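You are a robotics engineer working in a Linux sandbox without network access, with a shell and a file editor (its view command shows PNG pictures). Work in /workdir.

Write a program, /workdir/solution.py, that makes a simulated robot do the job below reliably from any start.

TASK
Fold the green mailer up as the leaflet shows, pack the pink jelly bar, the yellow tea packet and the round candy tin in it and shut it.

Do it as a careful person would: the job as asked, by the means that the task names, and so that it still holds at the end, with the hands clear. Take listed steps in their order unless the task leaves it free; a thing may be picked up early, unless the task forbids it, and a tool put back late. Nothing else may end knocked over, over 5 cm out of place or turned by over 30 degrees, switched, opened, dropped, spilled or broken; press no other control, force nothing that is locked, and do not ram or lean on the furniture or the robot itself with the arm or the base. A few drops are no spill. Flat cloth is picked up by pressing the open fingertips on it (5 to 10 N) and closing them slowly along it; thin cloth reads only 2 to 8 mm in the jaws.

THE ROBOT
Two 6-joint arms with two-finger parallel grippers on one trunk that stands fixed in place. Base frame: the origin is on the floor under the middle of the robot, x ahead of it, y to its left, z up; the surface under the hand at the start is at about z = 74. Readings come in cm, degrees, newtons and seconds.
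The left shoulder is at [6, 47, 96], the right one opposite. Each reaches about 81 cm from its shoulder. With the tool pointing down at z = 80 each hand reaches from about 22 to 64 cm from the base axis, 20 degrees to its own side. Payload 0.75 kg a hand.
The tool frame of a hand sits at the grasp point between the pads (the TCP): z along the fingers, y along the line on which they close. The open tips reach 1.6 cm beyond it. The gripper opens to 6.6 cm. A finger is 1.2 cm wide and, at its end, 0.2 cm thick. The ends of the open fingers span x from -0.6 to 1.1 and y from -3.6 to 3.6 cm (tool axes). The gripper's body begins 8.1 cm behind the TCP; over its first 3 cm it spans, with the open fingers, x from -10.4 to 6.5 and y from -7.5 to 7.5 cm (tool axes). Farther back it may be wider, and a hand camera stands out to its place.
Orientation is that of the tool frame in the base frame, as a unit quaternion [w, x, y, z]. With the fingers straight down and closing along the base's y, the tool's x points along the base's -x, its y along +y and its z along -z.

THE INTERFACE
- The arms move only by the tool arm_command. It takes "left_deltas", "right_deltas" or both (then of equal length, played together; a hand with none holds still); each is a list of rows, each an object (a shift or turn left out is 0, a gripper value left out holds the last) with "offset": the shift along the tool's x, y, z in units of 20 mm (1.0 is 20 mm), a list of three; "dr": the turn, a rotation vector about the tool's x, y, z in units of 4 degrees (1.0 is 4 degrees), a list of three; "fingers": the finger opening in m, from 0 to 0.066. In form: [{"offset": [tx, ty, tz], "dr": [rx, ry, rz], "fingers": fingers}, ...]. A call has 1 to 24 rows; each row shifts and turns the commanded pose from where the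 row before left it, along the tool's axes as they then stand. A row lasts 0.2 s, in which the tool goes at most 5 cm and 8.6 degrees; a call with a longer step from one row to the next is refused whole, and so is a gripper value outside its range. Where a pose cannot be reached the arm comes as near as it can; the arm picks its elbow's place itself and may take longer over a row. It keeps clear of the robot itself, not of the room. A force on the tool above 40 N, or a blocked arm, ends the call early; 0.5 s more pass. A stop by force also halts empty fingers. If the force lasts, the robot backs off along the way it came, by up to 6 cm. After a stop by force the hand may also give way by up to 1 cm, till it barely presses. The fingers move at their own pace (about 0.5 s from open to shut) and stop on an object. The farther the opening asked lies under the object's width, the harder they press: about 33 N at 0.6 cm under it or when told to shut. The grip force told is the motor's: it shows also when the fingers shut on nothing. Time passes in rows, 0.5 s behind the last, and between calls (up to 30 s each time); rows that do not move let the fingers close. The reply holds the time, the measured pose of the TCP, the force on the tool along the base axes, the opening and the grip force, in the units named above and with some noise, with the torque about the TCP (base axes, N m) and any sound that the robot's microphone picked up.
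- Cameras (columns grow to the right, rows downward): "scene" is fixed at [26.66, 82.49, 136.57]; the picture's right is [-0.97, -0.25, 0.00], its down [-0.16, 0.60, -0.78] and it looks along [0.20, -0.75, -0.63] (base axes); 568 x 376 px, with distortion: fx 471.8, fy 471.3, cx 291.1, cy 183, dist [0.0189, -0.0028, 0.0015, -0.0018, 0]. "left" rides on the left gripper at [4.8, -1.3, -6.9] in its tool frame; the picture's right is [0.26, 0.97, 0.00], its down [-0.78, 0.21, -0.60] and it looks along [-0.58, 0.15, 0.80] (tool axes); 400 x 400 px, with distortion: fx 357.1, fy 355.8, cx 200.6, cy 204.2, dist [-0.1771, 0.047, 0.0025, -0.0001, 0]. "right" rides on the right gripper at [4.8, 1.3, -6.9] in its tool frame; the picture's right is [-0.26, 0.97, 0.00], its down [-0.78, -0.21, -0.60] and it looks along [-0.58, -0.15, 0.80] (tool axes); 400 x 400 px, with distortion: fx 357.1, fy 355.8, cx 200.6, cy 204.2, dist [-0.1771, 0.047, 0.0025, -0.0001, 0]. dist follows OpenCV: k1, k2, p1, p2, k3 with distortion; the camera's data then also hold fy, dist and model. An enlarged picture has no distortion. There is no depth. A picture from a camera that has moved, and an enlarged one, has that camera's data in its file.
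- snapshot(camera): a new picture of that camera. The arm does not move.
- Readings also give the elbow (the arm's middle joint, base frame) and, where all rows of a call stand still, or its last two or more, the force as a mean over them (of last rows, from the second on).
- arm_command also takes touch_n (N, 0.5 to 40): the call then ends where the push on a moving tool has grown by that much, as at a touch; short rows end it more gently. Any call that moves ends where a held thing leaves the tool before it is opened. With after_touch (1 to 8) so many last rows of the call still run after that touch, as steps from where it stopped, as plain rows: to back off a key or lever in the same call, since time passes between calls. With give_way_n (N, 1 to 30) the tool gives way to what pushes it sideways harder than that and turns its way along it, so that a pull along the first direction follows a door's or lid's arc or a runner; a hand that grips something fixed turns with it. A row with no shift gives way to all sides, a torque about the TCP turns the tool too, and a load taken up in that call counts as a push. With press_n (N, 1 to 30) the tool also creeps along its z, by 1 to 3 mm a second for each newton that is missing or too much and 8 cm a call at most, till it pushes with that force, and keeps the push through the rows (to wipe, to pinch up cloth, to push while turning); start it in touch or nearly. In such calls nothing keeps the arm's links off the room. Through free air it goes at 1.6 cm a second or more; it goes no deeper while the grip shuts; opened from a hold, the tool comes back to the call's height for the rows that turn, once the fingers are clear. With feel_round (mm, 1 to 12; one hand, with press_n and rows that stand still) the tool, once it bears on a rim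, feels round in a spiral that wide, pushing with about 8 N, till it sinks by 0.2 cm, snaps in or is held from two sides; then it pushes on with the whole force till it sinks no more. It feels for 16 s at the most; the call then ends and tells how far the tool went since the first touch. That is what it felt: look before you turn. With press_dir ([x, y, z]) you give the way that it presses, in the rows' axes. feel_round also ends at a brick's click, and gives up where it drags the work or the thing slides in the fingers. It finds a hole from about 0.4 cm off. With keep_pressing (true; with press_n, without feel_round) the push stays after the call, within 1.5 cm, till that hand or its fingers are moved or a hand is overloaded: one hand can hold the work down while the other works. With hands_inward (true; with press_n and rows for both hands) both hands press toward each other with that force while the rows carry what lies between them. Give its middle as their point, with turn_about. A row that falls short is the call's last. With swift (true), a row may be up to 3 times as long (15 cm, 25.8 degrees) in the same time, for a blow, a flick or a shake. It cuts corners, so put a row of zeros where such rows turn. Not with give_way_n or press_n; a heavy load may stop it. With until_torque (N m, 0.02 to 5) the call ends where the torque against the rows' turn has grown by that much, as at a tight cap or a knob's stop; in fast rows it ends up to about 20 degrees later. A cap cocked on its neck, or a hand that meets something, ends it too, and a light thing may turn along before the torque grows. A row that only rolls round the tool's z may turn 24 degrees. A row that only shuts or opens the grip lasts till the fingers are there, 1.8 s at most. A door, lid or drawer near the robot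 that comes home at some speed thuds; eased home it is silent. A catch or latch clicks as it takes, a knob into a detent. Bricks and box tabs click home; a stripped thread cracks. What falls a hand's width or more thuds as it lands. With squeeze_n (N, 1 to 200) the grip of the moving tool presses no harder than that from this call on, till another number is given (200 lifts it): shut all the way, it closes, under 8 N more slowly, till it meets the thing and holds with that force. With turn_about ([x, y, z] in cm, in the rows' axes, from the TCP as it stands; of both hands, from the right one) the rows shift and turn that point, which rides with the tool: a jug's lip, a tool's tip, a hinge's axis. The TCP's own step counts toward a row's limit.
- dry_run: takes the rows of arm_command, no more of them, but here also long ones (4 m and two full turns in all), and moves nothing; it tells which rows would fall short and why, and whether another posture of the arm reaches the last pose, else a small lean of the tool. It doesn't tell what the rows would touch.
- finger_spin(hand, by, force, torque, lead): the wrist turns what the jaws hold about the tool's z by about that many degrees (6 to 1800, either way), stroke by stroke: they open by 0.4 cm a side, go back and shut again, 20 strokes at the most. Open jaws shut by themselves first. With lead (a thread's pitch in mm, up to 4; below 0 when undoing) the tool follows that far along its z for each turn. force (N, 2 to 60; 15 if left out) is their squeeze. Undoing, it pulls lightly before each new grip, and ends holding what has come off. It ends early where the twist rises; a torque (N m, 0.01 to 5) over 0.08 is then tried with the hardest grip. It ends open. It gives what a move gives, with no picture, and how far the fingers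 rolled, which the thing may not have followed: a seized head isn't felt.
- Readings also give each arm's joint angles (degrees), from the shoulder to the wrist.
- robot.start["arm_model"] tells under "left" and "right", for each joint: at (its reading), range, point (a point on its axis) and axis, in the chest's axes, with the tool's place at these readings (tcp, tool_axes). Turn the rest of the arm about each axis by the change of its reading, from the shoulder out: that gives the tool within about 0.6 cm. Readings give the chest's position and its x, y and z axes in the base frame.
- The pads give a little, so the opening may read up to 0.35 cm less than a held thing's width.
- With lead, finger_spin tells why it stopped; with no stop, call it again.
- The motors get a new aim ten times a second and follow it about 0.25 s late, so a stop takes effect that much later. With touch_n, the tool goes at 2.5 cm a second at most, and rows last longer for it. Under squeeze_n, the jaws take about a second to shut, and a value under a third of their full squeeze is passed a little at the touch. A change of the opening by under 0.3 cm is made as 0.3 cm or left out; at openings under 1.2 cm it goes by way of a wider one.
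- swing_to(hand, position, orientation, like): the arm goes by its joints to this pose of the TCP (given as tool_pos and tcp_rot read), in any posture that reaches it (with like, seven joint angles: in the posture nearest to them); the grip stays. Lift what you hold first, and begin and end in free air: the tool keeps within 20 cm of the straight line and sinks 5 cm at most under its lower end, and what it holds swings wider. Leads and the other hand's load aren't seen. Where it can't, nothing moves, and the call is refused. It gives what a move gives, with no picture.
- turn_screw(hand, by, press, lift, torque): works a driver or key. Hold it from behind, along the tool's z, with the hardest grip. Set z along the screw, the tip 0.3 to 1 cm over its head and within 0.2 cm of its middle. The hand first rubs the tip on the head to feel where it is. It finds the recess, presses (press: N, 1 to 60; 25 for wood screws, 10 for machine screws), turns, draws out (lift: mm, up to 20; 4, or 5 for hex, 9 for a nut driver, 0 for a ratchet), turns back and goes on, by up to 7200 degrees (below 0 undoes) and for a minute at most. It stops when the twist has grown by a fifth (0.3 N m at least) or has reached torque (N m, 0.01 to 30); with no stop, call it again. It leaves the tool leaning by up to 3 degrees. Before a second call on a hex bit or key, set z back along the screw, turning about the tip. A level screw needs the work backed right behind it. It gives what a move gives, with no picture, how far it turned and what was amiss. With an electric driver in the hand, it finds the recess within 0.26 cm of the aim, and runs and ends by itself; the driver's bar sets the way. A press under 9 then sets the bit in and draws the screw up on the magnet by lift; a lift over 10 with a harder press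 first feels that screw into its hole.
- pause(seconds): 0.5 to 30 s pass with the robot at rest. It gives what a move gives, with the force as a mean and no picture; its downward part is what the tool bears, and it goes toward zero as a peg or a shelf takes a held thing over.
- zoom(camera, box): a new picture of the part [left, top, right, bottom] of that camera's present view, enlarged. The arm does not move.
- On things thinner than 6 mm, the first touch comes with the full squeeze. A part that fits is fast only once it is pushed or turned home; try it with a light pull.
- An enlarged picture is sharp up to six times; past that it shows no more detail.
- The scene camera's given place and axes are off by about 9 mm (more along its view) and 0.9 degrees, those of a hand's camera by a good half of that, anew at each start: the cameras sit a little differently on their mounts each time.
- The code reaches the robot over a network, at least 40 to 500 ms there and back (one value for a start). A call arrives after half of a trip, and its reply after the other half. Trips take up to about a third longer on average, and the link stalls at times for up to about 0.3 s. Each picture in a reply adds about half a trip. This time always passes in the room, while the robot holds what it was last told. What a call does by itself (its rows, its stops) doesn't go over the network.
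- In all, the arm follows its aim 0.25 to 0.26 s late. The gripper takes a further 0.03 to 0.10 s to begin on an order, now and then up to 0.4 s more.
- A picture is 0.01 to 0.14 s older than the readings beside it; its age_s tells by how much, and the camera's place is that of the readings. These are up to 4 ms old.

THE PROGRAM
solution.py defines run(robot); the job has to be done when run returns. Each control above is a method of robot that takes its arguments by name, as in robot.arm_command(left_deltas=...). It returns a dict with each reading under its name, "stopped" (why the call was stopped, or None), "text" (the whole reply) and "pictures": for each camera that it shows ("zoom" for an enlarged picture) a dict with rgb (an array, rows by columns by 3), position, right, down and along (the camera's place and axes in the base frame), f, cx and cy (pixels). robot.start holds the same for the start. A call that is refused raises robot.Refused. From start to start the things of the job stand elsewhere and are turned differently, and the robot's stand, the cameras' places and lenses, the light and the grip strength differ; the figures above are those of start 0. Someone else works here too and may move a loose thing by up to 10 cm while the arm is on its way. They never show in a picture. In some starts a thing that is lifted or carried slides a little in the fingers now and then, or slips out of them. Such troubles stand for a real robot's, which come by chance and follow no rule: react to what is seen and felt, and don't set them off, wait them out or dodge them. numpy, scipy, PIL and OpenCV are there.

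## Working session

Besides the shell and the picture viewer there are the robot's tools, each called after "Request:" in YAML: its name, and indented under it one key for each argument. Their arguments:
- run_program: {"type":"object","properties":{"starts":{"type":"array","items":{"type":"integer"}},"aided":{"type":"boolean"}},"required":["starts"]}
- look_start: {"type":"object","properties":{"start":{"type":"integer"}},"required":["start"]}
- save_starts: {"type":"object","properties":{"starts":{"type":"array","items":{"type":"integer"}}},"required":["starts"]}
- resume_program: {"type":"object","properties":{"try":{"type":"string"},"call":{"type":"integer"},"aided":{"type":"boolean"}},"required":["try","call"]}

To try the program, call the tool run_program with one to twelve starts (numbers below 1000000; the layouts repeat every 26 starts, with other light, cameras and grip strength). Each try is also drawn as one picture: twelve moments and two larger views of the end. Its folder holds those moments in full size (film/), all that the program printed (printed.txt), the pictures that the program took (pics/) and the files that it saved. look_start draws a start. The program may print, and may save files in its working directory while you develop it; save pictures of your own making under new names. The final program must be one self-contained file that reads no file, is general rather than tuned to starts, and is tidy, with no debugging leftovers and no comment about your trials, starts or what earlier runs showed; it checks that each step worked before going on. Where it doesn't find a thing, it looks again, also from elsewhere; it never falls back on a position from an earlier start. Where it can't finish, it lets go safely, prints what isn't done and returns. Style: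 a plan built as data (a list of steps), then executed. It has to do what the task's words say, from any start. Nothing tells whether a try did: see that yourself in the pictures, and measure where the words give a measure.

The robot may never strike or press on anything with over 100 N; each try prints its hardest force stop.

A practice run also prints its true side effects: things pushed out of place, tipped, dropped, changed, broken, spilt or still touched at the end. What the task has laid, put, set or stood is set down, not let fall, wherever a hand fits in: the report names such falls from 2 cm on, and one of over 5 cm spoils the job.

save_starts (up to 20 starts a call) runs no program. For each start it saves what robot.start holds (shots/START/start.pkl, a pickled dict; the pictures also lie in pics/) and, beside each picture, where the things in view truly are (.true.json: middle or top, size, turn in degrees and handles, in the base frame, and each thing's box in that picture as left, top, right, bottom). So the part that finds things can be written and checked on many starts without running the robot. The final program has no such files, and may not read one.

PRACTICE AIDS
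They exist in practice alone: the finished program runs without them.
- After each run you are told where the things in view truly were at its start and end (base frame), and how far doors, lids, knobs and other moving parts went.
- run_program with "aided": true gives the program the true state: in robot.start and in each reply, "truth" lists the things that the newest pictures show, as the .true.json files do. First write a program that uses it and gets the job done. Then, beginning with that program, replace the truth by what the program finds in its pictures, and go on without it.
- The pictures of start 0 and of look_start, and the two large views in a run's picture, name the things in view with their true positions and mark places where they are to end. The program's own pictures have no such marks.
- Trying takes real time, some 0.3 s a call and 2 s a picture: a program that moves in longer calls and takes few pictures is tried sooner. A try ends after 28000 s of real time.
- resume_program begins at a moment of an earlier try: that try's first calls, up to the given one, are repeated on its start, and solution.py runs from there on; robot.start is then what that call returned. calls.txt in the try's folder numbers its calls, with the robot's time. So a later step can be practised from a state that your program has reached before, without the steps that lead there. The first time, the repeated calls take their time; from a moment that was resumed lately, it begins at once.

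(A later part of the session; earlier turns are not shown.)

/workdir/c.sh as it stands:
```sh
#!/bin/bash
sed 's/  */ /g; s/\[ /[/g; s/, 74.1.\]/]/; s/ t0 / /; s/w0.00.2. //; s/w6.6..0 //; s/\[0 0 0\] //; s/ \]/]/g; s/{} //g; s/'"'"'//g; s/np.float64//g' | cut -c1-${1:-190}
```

Request:
run_program:
  starts: [69,64,75,74,65,77,54,76,57,62]
  aided: true

```text
start 69: the program ran to its end; ended at 802 s after 328 calls; force stops 2, the hardest at 40 N; side effects: none; picture: runs/068_start69/film.png
truly, at the start (base frame, cm): green mailer middle [32.2, 21.2, 74.1], turned -63.0 degrees; pink jelly bar middle [40.0, -9.1, 75.8], turned -85.0 degrees; green mailer inside top [32.6, 21.4, 74.3], turned -63.0 degrees; yellow tea packet middle [47.6, -8.5, 75.8], turned -85.0 degrees; round candy tin middle [31.6, -9.8, 75.8], turned -85.0 degrees; preserves board middle [39.4, -9.1, 74.4], turned -85.0 degrees; green mailer right inner wall middle [40.2, 5.5, 74.1], turned to -0.0 degrees (shut 90.0, open 0.0); green mailer right wall top middle [38.8, 8.3, 74.1], turned to -0.0 degrees (shut 90.0, open 0.0); green mailer right front ear middle [29.8, 8.5, 74.1], turned to -0.0 degrees (shut 90.0, open 0.0); green mailer front wall middle [25.1, 17.6, 74.1], turned to -0.0 degrees (shut 90.0, open 0.0); green mailer right outer wall middle [37.3, 11.2, 74.1], turned to -0.0 degrees (shut 90.0, open 0.0); green mailer back wall middle [39.4, 24.8, 74.1], turned to -0.0 degrees (shut 90.0, open 0.0); green mailer right back ear middle [43.9, 15.6, 74.1], turned to 0.0 degrees (shut 90.0, open 0.0); green mailer left front ear middle [20.5, 26.8, 74.1], turned to -0.0 degrees (shut 90.0, open 0.0); green mailer left outer wall middle [27.1, 31.2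, 74.1], turned to -0.0 degrees (shut 90.0, open 0.0); green mailer left back ear middle [34.6, 33.9, 74.1], turned to 0.0 degrees (shut 90.0, open 0.0)
truly, at the end (base frame, cm): green mailer middle [29.3, 25.5, 74.1], turned -79.0 degrees; pink jelly bar middle [40.0, -9.1, 75.8], turned -85.0 degrees; green mailer inside top [29.7, 25.6, 74.3], turned -79.0 degrees; yellow tea packet middle [47.6, -8.5, 75.8], turned -85.0 degrees; round candy tin middle [31.6, -9.8, 75.8], turned -85.0 degrees; green mailer left lid wing middle [31.5, 35.4, 84.9], turned to 10.2 degrees (shut 90.0, open 0.0); green mailer left inner wall middle [26.1, 42.8, 74.2], turned to -0.1 degrees (shut 90.0, open 0.0); green mailer left wall top middle [26.6, 39.8, 74.2], turned to 0.0 degrees (shut 90.0, open 0.0); green mailer left front ear middle [21.3, 34.4, 76.7], turned to -1.2 degrees (shut 90.0, open 0.0); green mailer left back ear middle [33.6, 36.3, 77.0], turned to -33.4 degrees (shut 90.0, open 0.0); green mailer left outer wall middle [27.2, 36.6, 74.2], turned to 0.0 degrees (shut 90.0, open 0.0); green mailer tuck flap middle [33.0, 26.2, 92.4], turned to -1.3 degrees (shut 90.0, open 0.0); green mailer lid middle [33.6, 26.3, 84.9], turned to 1.6 degrees (shut 90.0, open 0.0); green mailer back wall middle [34.2, 26.4, 77.1], turned to 93.6 degrees (shut 90.0, open 0.0); green mailer front wall middle [23.2, 24.4, 76.8], turned to 68.4 degrees (shut 90.0, open 0.0); preserves board middle [39.4, -9.1, 74.4], turned -85.0 degrees
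truly, parts that move: green mailer right inner wall turns from 90 (shut) to 0 (open) degrees: -0 at the start, -0 to 0.9 on the way, 0.4 at the end; green mailer right wall top turns from 90 (shut) to 0 (open) degrees: -0 at the start, -0.7 to 0.4 on the way, -0.5 at the end; green mailer right front ear turns from 90 (shut) to 0 (open) degrees: -0 at the start, -1.5 to -0 on the way, -1.2 at the end; green mailer front wall turns from 90 (shut) to 0 (open) degrees: -0 at the start, -0 to 134.5 on the way, 68.4 at the end; green mailer right outer wall turns from 90 (shut) to 0 (open) degrees: -0 at the start, -0.4 to 0.9 on the way, 0.1 at the end; green mailer back wall turns from 90 (shut) to 0 (open) degrees: -0 at the start, -0 to 155.4 on the way, 93.6 at the end; green mailer right back ear turns from 90 (shut) to 0 (open) degrees: 0 at the start, -54.5 to 0.7 on the way, -29.5 at the end; green mailer left front ear turns from 90 (shut) to 0 (open) degrees: -0 at the start, -1.5 to 0.1 on the way, -1.2 at the end

start 64: the program ran to its end; ended at 709 s after 278 calls; force stops 0; side effects: none; picture: runs/068_start64/film.png
truly, at the start (base frame, cm): green mailer middle [32.1, 24.5, 74.1], turned -94.0 degrees; pink jelly bar middle [38.0, -12.9, 75.8], turned -115.0 degrees; green mailer inside top [32.5, 24.5, 74.3], turned -94.0 degrees; yellow tea packet middle [45.0, -16.0, 75.8], turned -115.0 degrees; round candy tin middle [30.4, -9.3, 75.8], turned -115.0 degrees; preserves board middle [37.5, -12.6, 74.4], turned -115.0 degrees; green mailer right inner wall middle [30.7, 6.9, 74.1], turned to -0.0 degrees (shut 90.0, open 0.0); green mailer back wall middle [40.1, 23.9, 74.1], turned to -0.0 degrees (shut 90.0,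 open 0.0); green mailer right wall top middle [31.0, 10.0, 74.1], turned to -0.0 degrees (shut 90.0, open 0.0); green mailer right back ear middle [39.2, 13.7, 74.1], turned to 0.0 degrees (shut 90.0, open 0.0); green mailer right outer wall middle [31.2, 13.3, 74.1], turned to -0.0 degrees (shut 90.0, open 0.0); green mailer front wall middle [24.1, 25.1, 74.1], turned to -0.0 degrees (shut 90.0, open 0.0); green mailer lid middle [48.0, 23.3, 74.1], turned to -0.0 degrees (shut 90.0, open 0.0); green mailer left back ear middle [40.7, 34.1, 74.1], turned to 0.0 degrees (shut 90.0, open 0.0); green mailer left outer wall middle [32.9, 35.7, 74.1], turned to -0.0 degrees (shut 90.0, open 0.0); green mailer right front ear middle [23.4, 14.9, 74.1], turned to -0.0 degrees (shut 90.0, open 0.0)
truly, at the end (base frame, cm): green mailer middle [33.9, 19.4, 74.2], turned -79.0 degrees; pink jelly bar middle [38.0, -12.9, 75.8], turned -115.0 degrees; green mailer inside top [34.3, 19.4, 74.3], turned -79.0 degrees; yellow tea packet middle [45.0, -16.0, 75.8], turned -115.0 degrees; round candy tin middle [30.4, -9.3, 75.8], turned -115.0 degrees; green mailer left inner wall middle [30.5, 36.7, 74.2], turned to -0.0 degrees (shut 90.0, open 0.0); green mailer left wall top middle [31.1, 33.6, 74.2], turned to 0.2 degrees (shut 90.0, open 0.0); napkin middle [36.1, 72.0, 75.6], its own corners [[27.4, 76.1, 74.5], [38.9, 80.6, 74.6], [41.9, 65.7, 77.3], [34.6, 62.8, 74.4]], 37% lying open; green mailer left outer wall middle [31.7, 30.4, 74.2], turned to 0.0 degrees (shut 90.0, open 0.0); preserves board middle [37.5, -12.6, 74.4], turned -115.0 degrees; green mailer left front ear middle [24.2, 27.9, 74.2], turned to 0.0 degrees (shut 90.0, open 0.0); green mailer left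 back ear middle [39.7, 30.9, 74.2], turned to 0.0 degrees (shut 90.0, open 0.0); green mailer left lid wing middle [47.8, 31.6, 74.2], turned to 0.1 degrees (shut 90.0, open 0.0); green mailer front wall middle [26.0, 17.8, 74.2], turned to -0.0 degrees (shut 90.0, open 0.0); green mailer back wall middle [41.8, 20.9, 74.2], turned to 0.0 degrees (shut 90.0, open 0.0); green mailer right inner wall middle [37.3, 2.1, 74.2], turned to 0.0 degrees (shut 90.0, open 0.0)
truly, parts that move: green mailer right inner wall turns from 90 (shut) to 0 (open) degrees: -0 at the start, -0 to -0 on the way, 0 at the end; green mailer back wall turns from 90 (shut) to 0 (open) degrees: -0 at the start, -0 to 0.1 on the way, 0 at the end; green mailer right wall top turns from 90 (shut) to 0 (open) degrees: -0 at the start, -0 to 1.3 on the way, 1.2 at the end; green mailer right back ear turns from 90 (shut) to 0 (open) degrees: 0 at the start, 0 to 0.3 on the way, 0.3 at the end; green mailer right outer wall turns from 90 (shut) to 0 (open) degrees: -0 at the start, -0.1 to 0.1 on the way, 0.1 at the end; green mailer front wall turns from 90 (shut) to 0 (open) degrees: -0 at the start, -0 to 0.2 on the way, -0 at the end; green mailer lid turns from 90 (shut) to 0 (open) degrees: -0 at the start, -0 to -0 on the way, -0 at the end; green mailer left back ear turns from 90 (shut) to 0 (open) degrees: 0 at the start, 0 to 0 on the way, 0 at the end

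start 75: the program ran to its end; ended at 1147 s after 471 calls; force stops 0; side effects: none; picture: runs/068_start75/film.png
truly, at the start (base frame, cm): green mailer middle [33.1, 18.1, 74.1], turned -107.0 degrees; pink jelly bar middle [36.6, -12.6, 75.8], turned -66.0 degrees; green mailer inside top [33.5, 18.0, 74.3], turned -107.0 degrees; yellow tea packet middle [43.6, -9.4, 75.8], turned -66.0 degrees; round candy tin middle [29.0, -16.0, 75.8], turned -66.0 degrees; green mailer left outer wall middle [36.4, 28.9, 74.1], turned to -0.0 degrees (shut 90.0, open 0.0); green mailer back wall middle [40.9, 15.8, 74.1], turned to -0.0 degrees (shut 90.0, open 0.0); green mailer right inner wall middle [28.0, 1.2, 74.1], turned to -0.0 degrees (shut 90.0, open 0.0); preserves board middle [36.1, -12.8, 74.4], turned -66.0 degrees; green mailer left back ear middle [43.7, 25.6, 74.1], turned to 0.0 degrees (shut 90.0, open 0.0); green mailer front wall middle [25.5, 20.5, 74.1], turned to -0.0 degrees (shut 90.0, open 0.0); green mailer left wall top middle [37.4, 32.0, 74.1], turned to -0.0 degrees (shut 90.0, open 0.0); green mailer left front ear middle [28.6, 30.2, 74.1], turned to -0.0 degrees (shut 90.0, open 0.0); green mailer right wall top middle [28.9, 4.3, 74.1], turned to -0.0 degrees (shut 90.0, open 0.0); green mailer left inner wall middle [38.3, 35.0, 74.1], turned to -0.0 degrees (shut 90.0, open 0.0); green mailer right outer wall middle [29.9, 7.4, 74.1], turned to -0.0 degrees (shut 90.0, open 0.0)
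truly, at the end (base frame, cm): green mailer middle [38.2, 12.5, 74.1], turned -65.0 degrees; napkin middle [36.1, 72.0, 75.6], its own corners [[27.4, 76.1, 74.5], [38.9, 80.6, 74.6], [41.9, 65.7, 77.3], [34.6, 62.8, 74.4]], 37% lying open; preserves board middle [36.1, -12.8, 74.4], turned -66.0 degrees; green mailer left wall top middle [34.8, 19.8, 80.0], turned to 80.2 degrees (shut 90.0, open 0.0); green mailer left outer wall middle [34.7, 20.1, 77.1], turned to 89.6 degrees (shut 90.0, open 0.0); green mailer left inner wall middle [35.0, 19.4, 77.2], turned to 99.0 degrees (shut 90.0, open 0.0); green mailer left lid wing middle [35.3, 19.0, 77.6], turned to 92.3 degrees (shut 90.0, open 0.0); green mailer right front ear middle [38.9, 4.0, 76.9], turned to 89.4 degrees (shut 90.0, open 0.0); green mailer right wall top middle [41.6, 5.2, 80.0], turned to 81.5 degrees (shut 90.0, open 0.0); green mailer right outer wall middle [41.7, 4.9, 77.1], turned to 89.6 degrees (shut 90.0, open 0.0); green mailer right inner wall middle [41.4, 5.6, 77.2], turned to 97.7 degrees (shut 90.0, open 0.0); green mailer right lid wing middle [41.3, 6.1, 77.6], turned to 92.9 degrees (shut 90.0, open 0.0)
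truly, parts that move: green mailer left outer wall turns from 90 (shut) to 0 (open) degrees: -0 at the start, -0 to 90.4 on the way, 89.6 at the end; green mailer back wall turns from 90 (shut) to 0 (open) degrees: -0 at the start, -1.8 to 155.9 on the way, 91.3 at the end; green mailer right inner wall turns from 90 (shut) to 0 (open) degrees: -0 at the start, -0 to 109.7 on the way, 97.7 at the end; green mailer left back ear turns from 90 (shut) to 0 (open) degrees: 0 at the start, -26.3 to 168.2 on the way, 89.5 at the end; green mailer front wall turns from 90 (shut) to 0 (open) degrees: -0 at the start, -0 to 137.4 on the way, 89.2 at the end; green mailer left wall top turns from 90 (shut) to 0 (open) degrees: -0 at the start, -0 to 99.3 on the way, 80.2 at the end; green mailer left front ear turns from 90 (shut) to 0 (open) degrees: -0 at the start, -3.9 to 169 on the way, 89.4 at the end; green mailer right wall top turns from 90 (shut) to 0 (open) degrees: -0 at the start, -0.8 to 98.4 on the way, 81.5 at the end

start 74: the program ran to its end; ended at 1127 s after 459 calls; force stops 0; side effects: none; picture: runs/068_start74/film.png
truly, at the start (base frame, cm): green mailer middle [29.1, 9.3, 74.1], turned -123.0 degrees; pink jelly bar middle [36.6, -19.5, 75.8], turned -90.0 degrees; green mailer inside top [29.4, 9.1, 74.3], turned -123.0 degrees; yellow tea packet middle [44.2, -19.5, 75.8], turned -90.0 degrees; green mailer back wall middle [35.9, 4.9, 74.1], turned to -0.0 degrees (shut 90.0, open 0.0); green mailer left back ear middle [41.3, 13.7, 74.1], turned to 0.0 degrees (shut 90.0, open 0.0); green mailer left outer wall middle [35.2, 18.8, 74.1], turned to -0.0 degrees (shut 90.0, open 0.0); preserves board middle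 [36.0, -19.5, 74.4], turned -90.0 degrees; green mailer front wall middle [22.4, 13.6, 74.1], turned to -0.0 degrees (shut 90.0, open 0.0); green mailer left wall top middle [36.9, 21.5, 74.1], turned to -0.0 degrees (shut 90.0, open 0.0); green mailer lid middle [42.6, 0.7, 74.1], turned to -0.0 degrees (shut 90.0, open 0.0); green mailer right back ear middle [30.3, -3.6, 74.1], turned to 0.0 degrees (shut 90.0, open 0.0); green mailer left lid wing middle [47.6, 8.5, 74.1], turned to 0.0 degrees (shut 90.0, open 0.0); green mailer left front ear middle [27.9, 22.2, 74.1], turned to -0.0 degrees (shut 90.0, open 0.0); green mailer right outer wall middle [23.1, -0.2, 74.1], turned to -0.0 degrees (shut 90.0, open 0.0); green mailer left inner wall middle [38.6, 24.2, 74.1], turned to -0.0 degrees (shut 90.0, open 0.0)
truly, at the end (base frame, cm): green mailer middle [37.8, 4.1, 74.1], turned -61.0 degrees; preserves board middle [36.0, -19.5, 74.4], turned -90.0 degrees; green mailer right wall top middle [41.7, -2.9, 80.0], turned to 79.1 degrees (shut 90.0, open 0.0); green mailer right outer wall middle [41.8, -3.2, 77.1], turned to 89.6 degrees (shut 90.0, open 0.0); green mailer right inner wall middle [41.5, -2.6, 77.3], turned to 100.1 degrees (shut 90.0, open 0.0); green mailer front wall middle [33.2, 1.6, 77.0], turned to 89.2 degrees (shut 90.0, open 0.0); green mailer lid middle [37.8, 4.1, 79.7], turned to 91.4 degrees (shut 90.0, open 0.0)
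truly, parts that move: green mailer back wall turns from 90 (shut) to 0 (open) degrees: -0 at the start, -3 to 154.8 on the way, 91.3 at the end; green mailer left back ear turns from 90 (shut) to 0 (open) degrees: 0 at the start, -24.8 to 169 on the way, 89.5 at the end; green mailer left outer wall turns from 90 (shut) to 0 (open) degrees: -0 at the start, -0 to 90.5 on the way, 89.6 at the end; green mailer front wall turns from 90 (shut) to 0 (open) degrees: -0 at the start, -0 to 137.9 on the way, 89.2 at the end; green mailer left wall top turns from 90 (shut) to 0 (open) degrees: -0 at the start, -0 to 98.9 on the way, 80.1 at the end; green mailer lid turns from 90 (shut) to 0 (open) degrees: -0 at the start, -33.8 to 91.4 on the way, 91.4 at the end; green mailer right back ear turns from 90 (shut) to 0 (open) degrees: 0 at the start, -50 to 167.3 on the way, 89.5 at the end; green mailer left lid wing turns from 90 (shut) to 0 (open) degrees: 0 at the start, 0 to 172 on the way, 93.7 at the end

start 65: the program ran to its end; ended at 1023 s after 479 calls; force stops 0; side effects: none; picture: runs/068_start65/film.png
truly, at the start (base frame, cm): green mailer middle [33.6, 23.8, 74.1], turned -129.0 degrees; pink jelly bar middle [37.5, -11.3, 75.8], turned -63.0 degrees; green mailer inside top [33.9, 23.6, 74.3], turned -129.0 degrees; yellow tea packet middle [44.3, -7.9, 75.8], turned -63.0 degrees; round candy tin middle [30.0, -15.0, 75.8], turned -63.0 degrees; green mailer back wall middle [39.9, 18.8, 74.1], turned to -0.0 degrees (shut 90.0, open 0.0); green mailer right back ear middle [33.3, 10.9, 74.1], turned to 0.0 degrees (shut 90.0, open 0.0); green mailer front wall middle [27.4, 28.9, 74.1], turned to -0.0 degrees (shut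 90.0, open 0.0); green mailer left back ear middle [46.2, 26.8, 74.1], turned to 0.0 degrees (shut 90.0, open 0.0); preserves board middle [36.9, -11.6, 74.4], turned -63.0 degrees; green mailer left outer wall middle [40.7, 32.6, 74.1], turned to -0.0 degrees (shut 90.0, open 0.0); green mailer lid middle [46.0, 13.8, 74.1], turned to -0.0 degrees (shut 90.0, open 0.0); green mailer right lid wing middle [40.2, 6.6, 74.1], turned to 0.0 degrees (shut 90.0, open 0.0); green mailer left wall top middle [42.8, 35.1, 74.1], turned to -0.0 degrees (shut 90.0, open 0.0); green mailer left front ear middle [33.9, 36.8, 74.1], turned to -0.0 degrees (shut 90.0, open 0.0); green mailer left lid wing middle [51.9, 21.0, 74.1], turned to 0.0 degrees (shut 90.0, open 0.0)
truly, at the end (base frame, cm): preserves board middle [36.9, -11.6, 74.4], turned -63.0 degrees; napkin middle [36.1, 77.0, 75.6], its own corners [[27.4, 81.1, 74.5], [38.9, 85.6, 74.6], [41.9, 70.7, 77.3], [34.6, 67.8, 74.4]], 37% lying open; green mailer left wall top middle [34.8, 19.7, 80.0], turned to 80.8 degrees (shut 90.0, open 0.0); green mailer left outer wall middle [34.6, 20.0, 77.1], turned to 89.6 degrees (shut 90.0, open 0.0); green mailer left inner wall middle [34.9, 19.4, 77.2], turned to 98.4 degrees (shut 90.0, open 0.0); green mailer left lid wing middle [35.2, 18.9, 77.6], turned to 92.4 degrees (shut 90.0, open 0.0); green mailer right front ear middle [38.9, 3.9, 76.9], turned to 89.4 degrees (shut 90.0, open 0.0); green mailer right wall top middle [41.5, 5.2, 80.0], turned to 80.0 degrees (shut 90.0, open 0.0); green mailer right outer wall middle [41.7, 4.9, 77.1], turned to 89.6 degrees (shut 90.0, open 0.0); green mailer right inner wall middle [41.4, 5.5, 77.2], turned to 99.2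 degrees (shut 90.0, open 0.0); green mailer right lid wing middle [41.2, 6.0, 77.6], turned to 91.3 degrees (shut 90.0, open 0.0)
truly, parts that move: green mailer back wall turns from 90 (shut) to 0 (open) degrees: -0 at the start, -0 to 154 on the way, 91.3 at the end; green mailer right back ear turns from 90 (shut) to 0 (open) degrees: 0 at the start, -46.9 to 165.5 on the way, 89.5 at the end; green mailer front wall turns from 90 (shut) to 0 (open) degrees: -0 at the start, -0 to 134.5 on the way, 89.2 at the end; green mailer left back ear turns from 90 (shut) to 0 (open) degrees: 0 at the start, -22.6 to 168 on the way, 89.5 at the end; green mailer left outer wall turns from 90 (shut) to 0 (open) degrees: -0 at the start, -0.1 to 90.4 on the way, 89.6 at the end; green mailer lid turns from 90 (shut) to 0 (open) degrees: -0 at the start, -34 to 91.4 on the way, 91.4 at the end; green mailer right lid wing turns from 90 (shut) to 0 (open) degrees: 0 at the start, -7.1 to 172 on the way, 91.3 at the end; green mailer left wall top turns from 90 (shut) to 0 (open) degrees: -0 at the start, -0 to 99.4 on the way, 80.8 at the end

start 77: the program ran to its end; ended at 1328 s after 537 calls; force stops 0; side effects: none; picture: runs/068_start77/film.png
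truly, at the start (base frame, cm): green mailer middle [42.3, 19.7, 74.1], turned -95.0 degrees; pink jelly bar middle [52.1, -11.4, 75.8], turned -74.0 degrees; green mailer inside top [42.7, 19.6, 74.3], turned -95.0 degrees; yellow tea packet middle [59.4, -9.4, 75.8], turned -74.0 degrees; round candy tin middle [44.0, -13.7, 75.8], turned -74.0 degrees; green mailer right front ear middle [33.5, 10.2, 74.1], turned to -0.0 degrees (shut 90.0, open 0.0); green mailer front wall middle [34.3, 20.4, 74.1], turned to -0.0 degrees (shut 90.0, open 0.0); green mailer right outer wall middle [41.3, 8.5, 74.1], turned to -0.0 degrees (shut 90.0, open 0.0); green mailer right wall top middle [41.0, 5.2, 74.1], turned to -0.0 degrees (shut 90.0, open 0.0); green mailer right inner wall middle [40.7, 2.1, 74.1], turned to -0.0 degrees (shut 90.0, open 0.0); green mailer left front ear middle [35.4, 30.6, 74.1], turned to -0.0 degrees (shut 90.0, open 0.0); green mailer right back ear middle [49.2, 8.7, 74.1], turned to 0.0 degrees (shut 90.0, open 0.0); green mailer back wall middle [50.3, 18.9, 74.1], turned to -0.0 degrees (shut 90.0, open 0.0); green mailer left outer wall middle [43.4, 30.9, 74.1], turned to -0.0 degrees (shut 90.0, open 0.0); green mailer left wall top middle [43.7, 34.1, 74.1], turned to -0.0 degrees (shut 90.0, open 0.0); green mailer left back ear middle [51.1, 29.1, 74.1], turned to 0.0 degrees (shut 90.0, open 0.0)
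truly, at the end (base frame, cm): preserves board middle [51.5, -11.6, 74.4], turned -74.0 degrees; green mailer right wall top middle [42.8, 1.2, 80.0], turned to 79.3 degrees (shut 90.0, open 0.0); green mailer right outer wall middle [42.9, 0.9, 77.1], turned to 89.6 degrees (shut 90.0, open 0.0); green mailer right inner wall middle [42.6, 1.5, 77.3], turned to 99.8 degrees (shut 90.0, open 0.0); green mailer right lid wing middle [42.4, 2.0, 77.6], turned to 92.9 degrees (shut 90.0, open 0.0); green mailer left wall top middle [34.9, 15.1, 80.0], turned to 79.9 degrees (shut 90.0, open 0.0); green mailer left outer wall middle [34.7, 15.4, 77.1], turned to 89.6 degrees (shut 90.0, open 0.0); green mailer front wall middle [34.3, 5.6, 77.0], turned to 89.3 degrees (shut 90.0, open 0.0); green mailer tuck flap middle [34.6, 5.8, 76.9], turned to 88.1 degrees (shut 90.0, open 0.0); green mailer left inner wall middle [35.1, 14.8, 77.3], turned to 99.2 degrees (shut 90.0, open 0.0); green mailer left lid wing middle [35.5, 14.4, 77.6], turned to 93.5 degrees (shut 90.0, open 0.0); green mailer lid middle [38.9, 8.2, 79.7], turned to 91.5 degrees (shut 90.0, open 0.0)
truly, parts that move: green mailer right front ear turns from 90 (shut) to 0 (open) degrees: -0 at the start, -3.7 to 167.9 on the way, 89.5 at the end; green mailer front wall turns from 90 (shut) to 0 (open) degrees: -0 at the start, -0 to 137 on the way, 89.3 at the end; green mailer right outer wall turns from 90 (shut) to 0 (open) degrees: -0 at the start, -0.4 to 90.5 on the way, 89.6 at the end; green mailer right wall top turns from 90 (shut) to 0 (open) degrees: -0 at the start, -0.7 to 98.7 on the way, 79.3 at the end; green mailer right inner wall turns from 90 (shut) to 0 (open) degrees: -0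 at the start, -0 to 110.2 on the way, 99.8 at the end; green mailer left front ear turns from 90 (shut) to 0 (open) degrees: -0 at the start, -3.7 to 168.6 on the way, 89.5 at the end; green mailer right back ear turns from 90 (shut) to 0 (open) degrees: 0 at the start, -55 to 170.4 on the way, 89.5 at the end; green mailer back wall turns from 90 (shut) to 0 (open) degrees: -0 at the start, -0 to 156 on the way, 91.2 at the end

start 54: the program ran to its end; ended at 1196 s after 562 calls; force stops 0; side effects: none; picture: runs/068_start54/film.png
truly, at the start (base frame, cm): green mailer middle [36.0, 22.9, 74.1], turned -85.0 degrees; pink jelly bar middle [39.7, -14.1, 75.8], turned -79.0 degrees; green mailer inside top [36.4, 23.0, 74.3], turned -85.0 degrees; yellow tea packet middle [47.1, -12.7, 75.8], turned -79.0 degrees; round candy tin middle [31.4, -15.7, 75.8], turned -79.0 degrees; preserves board middle [39.1, -14.2, 74.4], turned -79.0 degrees; green mailer right outer wall middle [37.0, 11.7, 74.1], turned to -0.0 degrees (shut 90.0, open 0.0); green mailer back wall middle [44.1, 23.6, 74.1], turned to -0.0 degrees (shut 90.0, open 0.0); green mailer right back ear middle [44.7, 13.4, 74.1], turned to 0.0 degrees (shut 90.0, open 0.0); green mailer right inner wall middle [37.5, 5.4, 74.1], turned to -0.0 degrees (shut 90.0, open 0.0); green mailer front wall middle [28.0, 22.3, 74.1], turned to -0.0 degrees (shut 90.0, open 0.0); green mailer right wall top middle [37.2, 8.5, 74.1], turned to -0.0 degrees (shut 90.0, open 0.0); green mailer right front ear middle [29.0, 12.1, 74.1], turned to -0.0 degrees (shut 90.0, open 0.0); green mailer left outer wall middle [35.1, 34.2, 74.1], turned to -0.0 degrees (shut 90.0, open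 0.0); green mailer lid middle [51.9, 24.3, 74.1], turned to -0.0 degrees (shut 90.0, open 0.0); green mailer left back ear middle [43.1, 33.8, 74.1], turned to 0.0 degrees (shut 90.0, open 0.0)
truly, at the end (base frame, cm): preserves board middle [39.1, -14.2, 74.4], turned -79.0 degrees; napkin middle [41.1, 72.0, 75.6], its own corners [[32.4, 76.1, 74.5], [43.9, 80.6, 74.6], [46.9, 65.7, 77.3], [39.6, 62.8, 74.4]], 37% lying open; green mailer right front ear middle [41.2, 0.7, 76.9], turned to 89.5 degrees (shut 90.0, open 0.0); green mailer left wall top middle [35.9, 16.1, 80.0], turned to 79.8 degrees (shut 90.0, open 0.0); green mailer right wall top middle [43.8, 2.1, 80.0], turned to 78.9 degrees (shut 90.0, open 0.0); green mailer left outer wall middle [35.7, 16.3, 77.1], turned to 89.6 degrees (shut 90.0, open 0.0); green mailer left inner wall middle [36.1, 15.7, 77.3], turned to 99.4 degrees (shut 90.0, open 0.0); green mailer right outer wall middle [44.0, 1.8, 77.1], turned to 89.6 degrees (shut 90.0, open 0.0); green mailer left lid wing middle [36.4, 15.3, 77.6], turned to 92.6 degrees (shut 90.0, open 0.0); green mailer right inner wall middle [43.6, 2.4, 77.3], turned to 100.2 degrees (shut 90.0, open 0.0); green mailer right lid wing middle [43.4, 3.0, 77.6], turned to 92.8 degrees (shut 90.0, open 0.0); green mailer front wall middle [35.3, 6.5, 77.0], turned to 89.1 degrees (shut 90.0, open 0.0); green mailer tuck flap middle [35.6, 6.7, 76.9], turned to 88.2 degrees (shut 90.0, open 0.0)
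truly, parts that move: green mailer right outer wall turns from 90 (shut) to 0 (open) degrees: -0 at the start, -0.4 to 90.4 on the way, 89.6 at the end; green mailer back wall turns from 90 (shut) to 0 (open) degrees: -0 at the start, -0 to 156.8 on the way, 91.3 at the end; green mailer right back ear turns from 90 (shut) to 0 (open) degrees: 0 at the start, -57.1 to 169.9 on the way, 89.5 at the end; green mailer right inner wall turns from 90 (shut) to 0 (open) degrees: -0 at the start, -0 to 111.7 on the way, 100.2 at the end; green mailer front wall turns from 90 (shut) to 0 (open) degrees: -0 at the start, -0 to 138.6 on the way, 89.1 at the end; green mailer right wall top turns from 90 (shut) to 0 (open) degrees: -0 at the start, -0.7 to 99 on the way, 78.9 at the end; green mailer right front ear turns from 90 (shut) to 0 (open) degrees: -0 at the start, -6.5 to 170.3 on the way, 89.5 at the end; green mailer left outer wall turns from 90 (shut) to 0 (open) degrees: -0 at the start, -0.4 to 90.4 on the way, 89.6 at the end

start 76: the program ran to its end; ended at 1186 s after 511 calls; force stops 0; side effects: none; picture: runs/068_start76/film.png
truly, at the start (base frame, cm): green mailer middle [43.2, 17.4, 74.1], turned -80.0 degrees; pink jelly bar middle [46.6, -9.5, 75.8], turned -90.0 degrees; green mailer inside top [43.6, 17.5, 74.3], turned -80.0 degrees; yellow tea packet middle [54.2, -9.5, 75.8], turned -90.0 degrees; round candy tin middle [38.2, -9.5, 75.8], turned -90.0 degrees; preserves board middle [46.0, -9.5, 74.4], turned -90.0 degrees; green mailer right inner wall middle [46.4, 0.1, 74.1], turned to -0.0 degrees (shut 90.0, open 0.0); green mailer right front ear middle [37.3, 5.9, 74.1], turned to -0.0 degrees (shut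 90.0, open 0.0); green mailer right wall top middle [45.9, 3.2, 74.1], turned to -0.0 degrees (shut 90.0, open 0.0); green mailer front wall middle [35.3, 16.0, 74.1], turned to -0.0 degrees (shut 90.0, open 0.0); green mailer left front ear middle [33.6, 26.1, 74.1], turned to -0.0 degrees (shut 90.0, open 0.0); green mailer right outer wall middle [45.3, 6.4, 74.1], turned to -0.0 degrees (shut 90.0, open 0.0); green mailer left outer wall middle [41.2, 28.5, 74.1], turned to -0.0 degrees (shut 90.0, open 0.0); green mailer left wall top middle [40.6, 31.7, 74.1], turned to -0.0 degrees (shut 90.0, open 0.0); green mailer left inner wall middle [40.0, 34.8, 74.1], turned to -0.0 degrees (shut 90.0, open 0.0); green mailer back wall middle [51.2, 18.9, 74.1], turned to -0.0 degrees (shut 90.0, open 0.0)
truly, at the end (base frame, cm): preserves board middle [46.0, -9.5, 74.4], turned -90.0 degrees; green mailer left wall top middle [35.7, 18.0, 80.0], turned to 79.0 degrees (shut 90.0, open 0.0); green mailer left outer wall middle [35.5, 18.2, 77.1], turned to 89.6 degrees (shut 90.0, open 0.0); green mailer left inner wall middle [35.9, 17.6, 77.3], turned to 100.2 degrees (shut 90.0, open 0.0); green mailer left lid wing middle [36.2, 17.2, 77.6], turned to 92.2 degrees (shut 90.0, open 0.0); green mailer right wall top middle [43.4, 3.9, 80.0], turned to 79.3 degrees (shut 90.0, open 0.0); green mailer right outer wall middle [43.6, 3.6, 77.1], turned to 89.6 degrees (shut 90.0, open 0.0); green mailer right inner wall middle [43.2, 4.2, 77.3], turned to 99.9 degrees (shut 90.0, open 0.0); green mailer right lid wing middle [43.0, 4.8, 77.6], turned to 94.4 degrees (shut 90.0, open 0.0)
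truly, parts that move: green mailer right inner wall turns from 90 (shut) to 0 (open) degrees: -0 at the start, -0 to 109.8 on the way, 99.9 at the end; green mailer right front ear turns from 90 (shut) to 0 (open) degrees: -0 at the start, -3.5 to 167 on the way, 89.5 at the end; green mailer right wall top turns from 90 (shut) to 0 (open) degrees: -0 at the start, -0.7 to 98.8 on the way, 79.3 at the end; green mailer front wall turns from 90 (shut) to 0 (open) degrees: -0 at the start, -0 to 136.9 on the way, 89.1 at the end; green mailer left front ear turns from 90 (shut) to 0 (open) degrees: -0 at the start, -3.5 to 168.2 on the way, 89.5 at the end; green mailer right outer wall turns from 90 (shut) to 0 (open) degrees: -0 at the start, -0.8 to 90.4 on the way, 89.6 at the end; green mailer left outer wall turns from 90 (shut) to 0 (open) degrees: -0 at the start, -0 to 90.4 on the way, 89.6 at the end; green mailer left wall top turns from 90 (shut) to 0 (open) degrees: -0 at the start, -0 to 98.9 on the way, 79 at the end

start 57: the program ran to its end; ended at 1223 s after 514 calls; force stops 1, the hardest at 40 N; side effects: none; picture: runs/068_start57/film.png
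truly, at the start (base frame, cm): green mailer middle [33.8, 18.4, 74.1], turned -59.0 degrees; pink jelly bar middle [33.9, -19.0, 75.8], turned -167.0 degrees; green mailer inside top [34.1, 18.6, 74.3], turned -59.0 degrees; yellow tea packet middle [35.6, -26.4, 75.8], turned -167.0 degrees; round candy tin middle [32.1, -10.8, 75.8], turned -167.0 degrees; preserves board middle [33.8, -18.4, 74.4], turned -167.0 degrees; green mailer right front ear middle [32.3, 5.5, 74.1], turned to -0.0 degrees (shut 90.0, open 0.0); green mailer back wall middle [40.7, 22.6, 74.1], turned to -0.0 degrees (shut 90.0, open 0.0); green mailer right inner wall middle [42.9, 3.3, 74.1], turned to -0.0 degrees (shut 90.0, open 0.0); green mailer right wall top middle [41.3, 6.0, 74.1], turned to -0.0 degrees (shut 90.0, open 0.0); green mailer right back ear middle [45.9, 13.7, 74.1], turned to 0.0 degrees (shut 90.0, open 0.0); green mailer right outer wall middle [39.6, 8.8, 74.1], turned to -0.0 degrees (shut 90.0, open 0.0); green mailer front wall middle [26.9, 14.3, 74.1], turned to -0.0 degrees (shut 90.0, open 0.0); green mailer left back ear middle [35.3, 31.2, 74.1], turned to 0.0 degrees (shut 90.0, open 0.0); green mailer left outer wall middle [28.0, 28.0, 74.1], turned to -0.0 degrees (shut 90.0, open 0.0); green mailer lid middle [47.5, 26.6, 74.1], turned to -0.0 degrees (shut 90.0, open 0.0)
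truly, at the end (base frame, cm): green mailer middle [46.3, 7.8, 74.1], turned -106.0 degrees; pink jelly bar middle [33.9, -19.0, 75.8], turned -167.0 degrees; green mailer inside top [46.7, 7.6, 74.3], turned -106.0 degrees; yellow tea packet middle [35.6, -26.4, 75.8], turned -167.0 degrees; round candy tin middle [32.1, -10.8, 75.8], turned -167.0 degrees; preserves board middle [33.8, -18.4, 74.4], turned -167.0 degrees; green mailer right lid wing middle [49.9, -3.0, 84.8], turned to 0.7 degrees (shut 90.0, open 0.0); green mailer right wall top middle [44.1, 0.1, 80.0], turned to 81.1 degrees (shut 90.0, open 0.0); green mailer right outer wall middle [44.0, -0.3, 77.1], turned to 89.6 degrees (shut 90.0, open 0.0); green mailer right inner wall middle [44.2, 0.4, 77.2], turned to 98.1 degrees (shut 90.0, open 0.0); green mailer right back ear middle [46.9, -0.8, 76.9], turned to 89.4 degrees (shut 90.0, open 0.0); green mailer left front ear middle [44.2, 19.0, 76.9], turned to -0.3 degrees (shut 90.0, open 0.0); green mailer left inner wall middle [51.3, 24.7, 74.3], turned to 1.1 degrees (shut 90.0, open 0.0)
truly, parts that move: green mailer right front ear turns from 90 (shut) to 0 (open) degrees: -0 at the start, -0.4 to 169 on the way, 89.4 at the end; green mailer back wall turns from 90 (shut) to 0 (open) degrees: -0 at the start, -0 to 156.5 on the way, 89.3 at the end; green mailer right inner wall turns from 90 (shut) to 0 (open) degrees: -0 at the start, -0.1 to 110.6 on the way, 98.1 at the end; green mailer right wall top turns from 90 (shut) to 0 (open) degrees: -0 at the start, -0.9 to 98.7 on the way, 81.1 at the end; green mailer right back ear turns from 90 (shut) to 0 (open) degrees: 0 at the start, -57.6 to 167.9 on the way, 89.4 at the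 end; green mailer right outer wall turns from 90 (shut) to 0 (open) degrees: -0 at the start, -0.1 to 90.4 on the way, 89.6 at the end; green mailer front wall turns from 90 (shut) to 0 (open) degrees: -0 at the start, -0 to 129.3 on the way, 89.7 at the end; green mailer left back ear turns from 90 (shut) to 0 (open) degrees: 0 at the start, -35.8 to 169.5 on the way, 91.7 at the end

start 62: the program ran to its end; ended at 1015 s after 510 calls; force stops 0; side effects: none; picture: runs/068_start62/film.png
truly, at the start (base frame, cm): green mailer middle [30.9, 19.2, 74.1], turned -100.0 degrees; pink jelly bar middle [37.1, -17.4, 75.8], turned -93.0 degrees; green mailer inside top [31.3, 19.1, 74.3], turned -100.0 degrees; yellow tea packet middle [44.7, -17.8, 75.8], turned -93.0 degrees; round candy tin middle [28.7, -17.1, 75.8], turned -93.0 degrees; green mailer back wall middle [38.8, 17.7, 74.1], turned to -0.0 degrees (shut 90.0, open 0.0); preserves board middle [36.5, -17.4, 74.4], turned -93.0 degrees; green mailer left back ear middle [40.5, 27.8, 74.1], turned to 0.0 degrees (shut 90.0, open 0.0); green mailer lid middle [46.6, 16.3, 74.1], turned to -0.0 degrees (shut 90.0, open 0.0); green mailer left outer wall middle [32.9, 30.3, 74.1], turned to -0.0 degrees (shut 90.0, open 0.0); green mailer right back ear middle [36.9, 7.7, 74.1], turned to 0.0 degrees (shut 90.0, open 0.0); green mailer left lid wing middle [48.3, 25.5, 74.1], turned to 0.0 degrees (shut 90.0, open 0.0); green mailer front wall middle [23.0, 20.6, 74.1], turned to -0.0 degrees (shut 90.0, open 0.0); green mailer right outer wall middle [28.9, 8.1, 74.1], turned to -0.0 degrees (shut 90.0, open 0.0); green mailer left wall top middle [33.5, 33.4, 74.1],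 turned to -0.0 degrees (shut 90.0, open 0.0); green mailer right lid wing middle [45.0, 7.2, 74.1], turned to 0.0 degrees (shut 90.0, open 0.0)
truly, at the end (base frame, cm): green mailer middle [37.5, 4.8, 74.1], turned -61.0 degrees; preserves board middle [36.4, -17.4, 74.4], turned -93.0 degrees; green mailer right wall top middle [41.5, -2.1, 80.0], turned to 79.9 degrees (shut 90.0, open 0.0); green mailer right outer wall middle [41.6, -2.4, 77.1], turned to 89.6 degrees (shut 90.0, open 0.0); green mailer right inner wall middle [41.3, -1.8, 77.3], turned to 99.3 degrees (shut 90.0, open 0.0); green mailer front wall middle [33.0, 2.3, 77.0], turned to 89.1 degrees (shut 90.0, open 0.0); green mailer tuck flap middle [33.3, 2.4, 76.9], turned to 88.2 degrees (shut 90.0, open 0.0); green mailer lid middle [37.6, 4.9, 79.7], turned to 91.3 degrees (shut 90.0, open 0.0); green mailer left wall top middle [33.6, 11.8, 80.0], turned to 80.8 degrees (shut 90.0, open 0.0)
truly, parts that move: green mailer back wall turns from 90 (shut) to 0 (open) degrees: -0 at the start, -0 to 155.8 on the way, 91.3 at the end; green mailer left back ear turns from 90 (shut) to 0 (open) degrees: 0 at the start, -32.2 to 168.5 on the way, 89.5 at the end; green mailer lid turns from 90 (shut) to 0 (open) degrees: -0 at the start, -34.4 to 91.4 on the way, 91.3 at the end; green mailer left outer wall turns from 90 (shut) to 0 (open) degrees: -0 at the start, -0.3 to 90.4 on the way, 89.6 at the end; green mailer right back ear turns from 90 (shut) to 0 (open) degrees: 0 at the start, -55.3 to 169 on the way, 89.5 at the end; green mailer left lid wing turns from 90 (shut) to 0 (open) degrees: 0 at the start, 0 to 172 on the way, 91.1 at the end; green mailer front wall turns from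 90 (shut) to 0 (open) degrees: -0 at the start, -0 to 138.3 on the way, 89.1 at the end; green mailer right outer wall turns from 90 (shut) to 0 (open) degrees: -0 at the start, -0.5 to 90.4 on the way, 89.6 at the end
```

```bash
cd /workdir; cat s.sh; ./s.sh 068 | cut -c1-260
```

```text
#!/bin/bash
# s.sh RUN [width]: troubles and retries of each start
for d in /workdir/runs/$1*; do echo "## ${d##*/} $(grep -c '^[0-9]' $d/log.txt) steps $(grep '^[0-9]' $d/log.txt | tail -1 | grep -o 't=.*cpu=[0-9]*')"; grep -v -E '^(miss|found|end)| x1 ' $d/log.txt | sed "s/Stopped('stopped in row \([0-9]*\) (\(.\)[a-z]* hand): the force on the tool passed.*n[o]* \[/40N \2 row \1 [/; s/Trouble(//; s/'//g; s/ t=.*cpu=[0-9]*//; s/the //g; s/, play, follow//; s/\[verify, verify\]//; s/  */ /g" | cut -c1-${2:-130}; done
## 068_start54 21 steps t=1183 cpu=117
 ! 52 pictures of flat mailer disagree) [explore, explore, calibrate]
0 [0] find mailer and boar x2 [36 23 5] 
 ! 138 front panel stands at 13 degrees) []
1 [106] start front walls fold x2 [37 18 11] f=32
 ! 181 right hand has no grip on mailer) [raise_back, hold, take]
3 [179] start back walls fold x2 [38 17 4] b=42
 ! 256 right hand has no grip on mailer) [fold_ears, work, hold]
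5 [254] fold left ears in x2 [ 37 17 -10] lfe=91 lbe=92
## 068_start57 11 steps t=1213 cpu=165
 ! 90 40N l row 5 [crease_front]
2 [83] fold front wall up x2 [36 20 27] f=69
 ! 189 left hand has no grip on mailer) [fold_ears, work, hold]
 ! 202 left hand has no grip on mailer) [fold_ears, work, hold]
 ! 226 right hand has no grip on mailer) [fold_ears, work, hold]
 ! 251 left front ear panel stands at 1 degrees) []
5 [187] fold left ears in x5 [38 19 -6] lfe=89 lbe=95
 ! 260 left hand has no grip on mailer) [fold_ears, work, hold]
 ! 271 left hand has no grip on mailer) [fold_ears, work, hold]
6 [258] fold right ears in x3 [38 18 -5] rfe=97 rbe=93
 ! 366 left outer panel stands at 1 degrees) []
 ! 390 left outer panel stands at 1 degrees) []
 ! 414 left outer panel stands at 0 degrees) []
 ! 438 left outer panel stands at -1 degrees) []
 ! 462 left outer panel stands at -1 degrees) []
 ! 486 left outer panel stands at -1 degrees) []
 ! 510 left outer panel stands at -1 degrees) []
10 [349] start left side walls f FAILED [ 47 8 -16] 
## 068_start62 21 steps t=1003 cpu=114
 ! 85 front panel stands at 11 degrees) []
1 [53] start front walls fold x2 [36 19 10] f=32
 ! 151 left hand has no grip on mailer) [crease_back, make_room, take]
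4 [149] fold back wall up x2 [35 18 -7] b=92
 ! 204 right hand has no grip on mailer) [fold_ears, work, hold]
 ! 216 right hand has no grip on mailer) [fold_ears, work, hold]
5 [202] fold left ears in x3 [36 18 -6] lfe=90 lbe=89
## 068_start64 2 steps t=692 cpu=286
 ! 78 mailer is not seen well) [start_front, look]
 ! 106 mailer is not seen well) [check, look]
 ! 132 mailer is not seen well) [check, look]
 ! 159 mailer is not seen well) [check, look]
 ! 223 mailer is not seen well) [check, look]
 ! 249 mailer is not seen well) [check, look]
 ! 275 mailer is not seen well) [check, look]
1 [55] start front walls fold FAILED [34 20 12] 
## 068_start65 21 steps t=1012 cpu=94
## 068_start69 6 steps t=792 cpu=157
 ! 98 front panel stands at 11 degrees) []
1 [53] start front walls fold x2 [35 20 11] f=33
 ! 142 40N l row 5 [crease_front]
2 [135] fold front wall up x2 [36 20 16] f=69
 ! 154 right hand has no grip on mailer) [raise_back, hold, take]
 ! 165 right hand has no grip on mailer) [raise_back, hold, take]
 ! 177 right hand has no grip on mailer) [raise_back, hold, take]
3 [152] start back walls fold x4 [33 19 18] b=42
 ! 247 40N r row 2 [crease_back, follow, follow]
4 [214] fold back wall up x2 [29 25 10] b=93
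 ! 263 left hand would meet robot) [fold_ears, work, hold]
 ! 274 left hand would meet robot) [fold_ears, work, hold]
 ! 284 left hand would meet robot) [fold_ears, work, hold]
 ! 294 left hand would meet robot) [fold_ears, work, hold]
 ! 304 left hand would meet robot) [fold_ears, work, hold]
 ! 314 left hand would meet robot) [fold_ears, work, hold]
 ! 324 left hand would meet robot) [fold_ears, work, hold]
5 [262] fold left ears in FAILED [29 25 10] lbe=-36
## 068_start74 21 steps t=1112 cpu=87
## 068_start75 21 steps t=1132 cpu=104
 ! 100 right hand has no grip on mailer) [raise_back, hold, take]
3 [98] start back walls fold x2 [34 17 13] b=38
 ! 172 right hand has no grip on mailer) [fold_ears, work, hold]
5 [170] fold left ears in x2 [36 20 -6] lfe=94 lbe=90
## 068_start76 21 steps t=1172 cpu=104
 ! 85 front panel stands at 10 degrees) []
1 [53] start front walls fold x2 [39 20 -4] f=35
## 068_start77 21 steps t=1313 cpu=108
 ! 85 front panel stands at 1 degrees) []
 ! 112 front panel stands at 1 degrees) []
 ! 139 front panel stands at 14 degrees) []
1 [54] start front walls fold x4 [44 17 -8] f=34
 ! 244 right hand has no grip on mailer) [fold_ears, work, hold]
5 [242] fold left ears in x2 [41 15 -7] lfe=94 lbe=92
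```

```bash
cd /workdir && cat d.sh; ./d.sh 068_start69 3 1 30 200; echo; ./d.sh 068_start57 5 1 24 200
```

```text
#!/bin/bash
# d.sh RUN step [first last lines] [width]
sed -n "/^== $2 /,/^== $(($2+1)) /p" /workdir/runs/$1/detail.txt | grep -v -E '^(left|right)_|^chest|^ *$|^time|^stop|^picture|^==' | sed 's/\[\([0-9]*\)\.[0-9], \([0-9-]*\)\.[0-9], 74..\] \(-*[0-9]*\)\.0 /@\1,\2,\3 /; s/stopped in row \([0-9]*\).*no\(t\|\) [^w]*\(\[[^]]*\] \(w\|\[\)\)/row \1 \3/; s/^\([0-9]*\) [0-9.]* /\1 /' | /workdir/c.sh ${5:-150} | sed -n "${3:-1},${4:-200}p"
spot [32. 18. 20.] 0.0 r.reach0.1,r.roll1.0,r.body0.3,c.board0.0
spot [34. 18. 6.] 0.0 r.reach0.0,r.j20.7,r.body0.8,c.board0.1
153 to r [-6.49 -7.67 7.22] lag0.1 w4.59/0 [-6 -7 1] @35,20,-74 fw=69 lfe=-1 rfe=-1 
154 go r [-5.21 -4.54 2.69] lag0.1 w0.30/3 [-9 -7 1] @35,20,-74 t1 fw=85 lfe=-1 rfe=-1 
TROUBLE Trouble(the right hand has no grip on the mailer)
159 LOOK lr m0 [36.1 20.1 17.5] f=70 ro=3 rt=-3 ri=-3 miss [-0.02 0.05] 0.2 true ri=3
163 LOOK lr m0 [36.1 20. 17.4] f=70 lbe=3 lo=3 ro=3 rt=-3 ri=-3 miss [-0.03 -0.02] -0.1 true ri=3
spot [32. 18. 20.] 0.0 r.reach0.1,r.roll1.0,r.body0.5,c.board0.0
spot [33. 18. 6.] 0.1 r.reach0.3,r.body0.1,c.board0.2
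164 to r [-6.57 -7.66 7.05] lag0.1 w4.56/0 [2 3 2] @36,20,-72 fw=69 lfe=-1 rfe=-1 
165 go r [-5.16 -4.5 2.82] lag0.1 w0.27/6 [9 7 1] @36,20,-72 t1 fw=86 lfe=-1 rfe=-1 
TROUBLE Trouble(the right hand has no grip on the mailer)
171 LOOK lr m0 [36.6 19.8 19.6] f=70 lfe=-4 ro=4 rt=-3 ri=-3 miss [0.01 -0.02] 0.1 true ri=3 ro=3
175 LOOK lr m0 [36.6 19.8 19.6] f=71 lo=3 rbe=4 ro=4 rt=-3 ri=-4 miss [-0.02 -0.02] 0.2 true ri=3 ro=3
spot [32. 18. 20.] 0.0 r.reach0.1,r.roll1.0,r.body0.5,c.board0.0
spot [33. 18. 6.] 0.1 r.reach0.3,r.body0.1,c.board0.2
176 to r [-6.42 -7.69 7.02] lag0.2 w4.56/0 [8 7 1] @36,20,-70 fw=69 lfe=-1 rfe=-1 
177 go r [-5.29 -4.42 3.1] lag0.3 w0.27/6 [-19 -13 2] @36,20,-70 t1 fw=86 lfe=-1 rfe=-1 
TROUBLE Trouble(the right hand has no grip on the mailer)
183 LOOK lr m0 [36.9 19.5 21.6] f=70 lfe=-4 ro=3 rt=-3 ri=-4 miss [-0.05 -0.05] -0.0 true ri=3 ro=3
187 LOOK lr m0 [36.9 19.6 21.6] f=70 lbe=3 ro=4 rt=-3 ri=-4 miss [-0.02 -0.01] -0.0 true ri=3 ro=3
spot [32. 18. 20.] 0.0 r.reach0.1,r.roll1.0,r.body0.5,c.board0.0
spot [33. 18. 6.] 0.1 r.reach0.3,r.body0.1,c.board0.2
188 to r [-6.4 -7.71 7.2] lag0.1 w4.51/0 [6 2 1] @36,19,-68 fw=69 lfe=-1 rfe=-1 
189 go r [-5.21 -4.59 2.97] lag0.2 w0.19/27 [2 2 2] @36,19,-68 t1 fw=87 lfe=-1 rfe=-1 
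192 LOOK l m0 [36.7 19.5 21.6] f=87 lo=3 ro=4 rt=-3 ri=-3 miss [-0.1 0.05] -0.1 true ri=3
drag [36.71 19.52 21.63] -> [32. 19.5 20.]
193 dragged r [-5.05 -4.64 2.89] lag0.1 w0.19/27 [0 -1 -1] @32,19,-70 fw=87 lfe=-1 rfe=-1 
194 go r [-5.53 -4.63 2.84] lag0.1 w0.19/27 [11 10 -3] @32,19,-70 fw=78 lfe=-1 rfe=-1 
197 LOOK l m0 [32.3 19.6 19.9] f=78 ro=3 rt=-3 ri=-3 miss [-0.1 0.11] 0.0 true ri=3

spot [34. 13.5 -34.] 0.4 r.reach0.4,r.body0.9,c.board0.4
spot [35. 13.5 -36.] 0.3 r.reach0.3,r.body0.5,c.board0.6
spot [33.9 18.9 -9.74] -4.5 l.roll-0.1,r.reach-1.2,r.j2-4.5,r.body-0.5
spot [33.9 18.9 -9.74] -4.6 l.roll-0.1,r.reach-0.9,r.j2-4.6,r.roll0.9,r.body-0.5
spot [33.9 18.9 -9.74] -6.3 l.roll-0.1,r.reach-6.3,r.j2-4.1,r.body-0.5
spot [33.9 18.9 -9.74] -9.9 l.roll-0.1,r.reach-9.9,r.j2-4.3,r.body-0.5
188 to l [-6.61 7.69 7.12] lag0.0 w4.56/0 [2 1 1] @33,18,-99 bw=94 fw=68 lbe=-36 llw=11 tf=-2 
189 go l [-5.13 4.47 2.8] lag0.1 w0.27/4 [-7 0 3] @33,18,-100 bw=92 fw=86 lbe=-36 llw=11 
TROUBLE Trouble(the left hand has no grip on the mailer)
195 LOOK lr m0 [34.5 19. -13.2] f=69 b=89 lbe=-39 lw=10 rbe=-34 miss [-0.03 -0.06] 0.3 true 
200 LOOK lr m0 [34.5 18.8 -13.2] f=69 b=89 lbe=-38 lw=11 rbe=-36 miss [-0.02 -0.2] 0.3 true rbe=-32
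spot [34. 13.5 -34.] 0.4 r.reach0.4,r.body0.9,c.board0.4
spot [35. 13.5 -36.] 0.3 r.reach0.3,r.body0.5,c.board0.6
spot [34.51 18.82 -13.21] -4.5 r.reach-1.5,r.j2-4.5,r.body-0.4
spot [34.51 18.82 -13.21] -4.6 r.reach-1.2,r.j2-4.6,r.roll-0.6,r.body-0.4
spot [34.51 18.82 -13.21] -6.6 r.reach-6.6,r.j2-4.1,r.body-0.4
spot [34.51 18.82 -13.21] -10.3 r.reach-10.3,r.j2-4.3,r.body-0.4
201 to l [-6.67 7.61 7.06] lag0.1 w4.57/0 [-1 -1 1] @34,19,-103 bw=90 fw=69 lbe=-36 llw=11 tf=-2 
202 go l [-5.08 4.36 2.89] lag0.2 w0.26/6 [-8 0 3] @34,18,-103 bw=89 fw=87 lbe=-36 llw=11 
TROUBLE Trouble(the left hand has no grip on the mailer)
208 LOOK lr m0 [35.3 18.9 -16.1] f=69 b=88 lbe=-37 lw=8 rbe=-35 miss [-0.09 -0.06] 0.4 true rbe=-32
213 LOOK lr m0 [35.2 18.8 -16.1] f=69 b=88 lbe=-38 lw=11 rbe=-36 miss [-0.1 -0.16] 0.3 true rbe=-32
spot [34. 13.5 -34.] 0.4 r.reach0.4,r.body0.9,c.board0.4
spot [35. 13.5 -36.] 0.3 r.reach0.3,r.body0.5,c.board0.6
```

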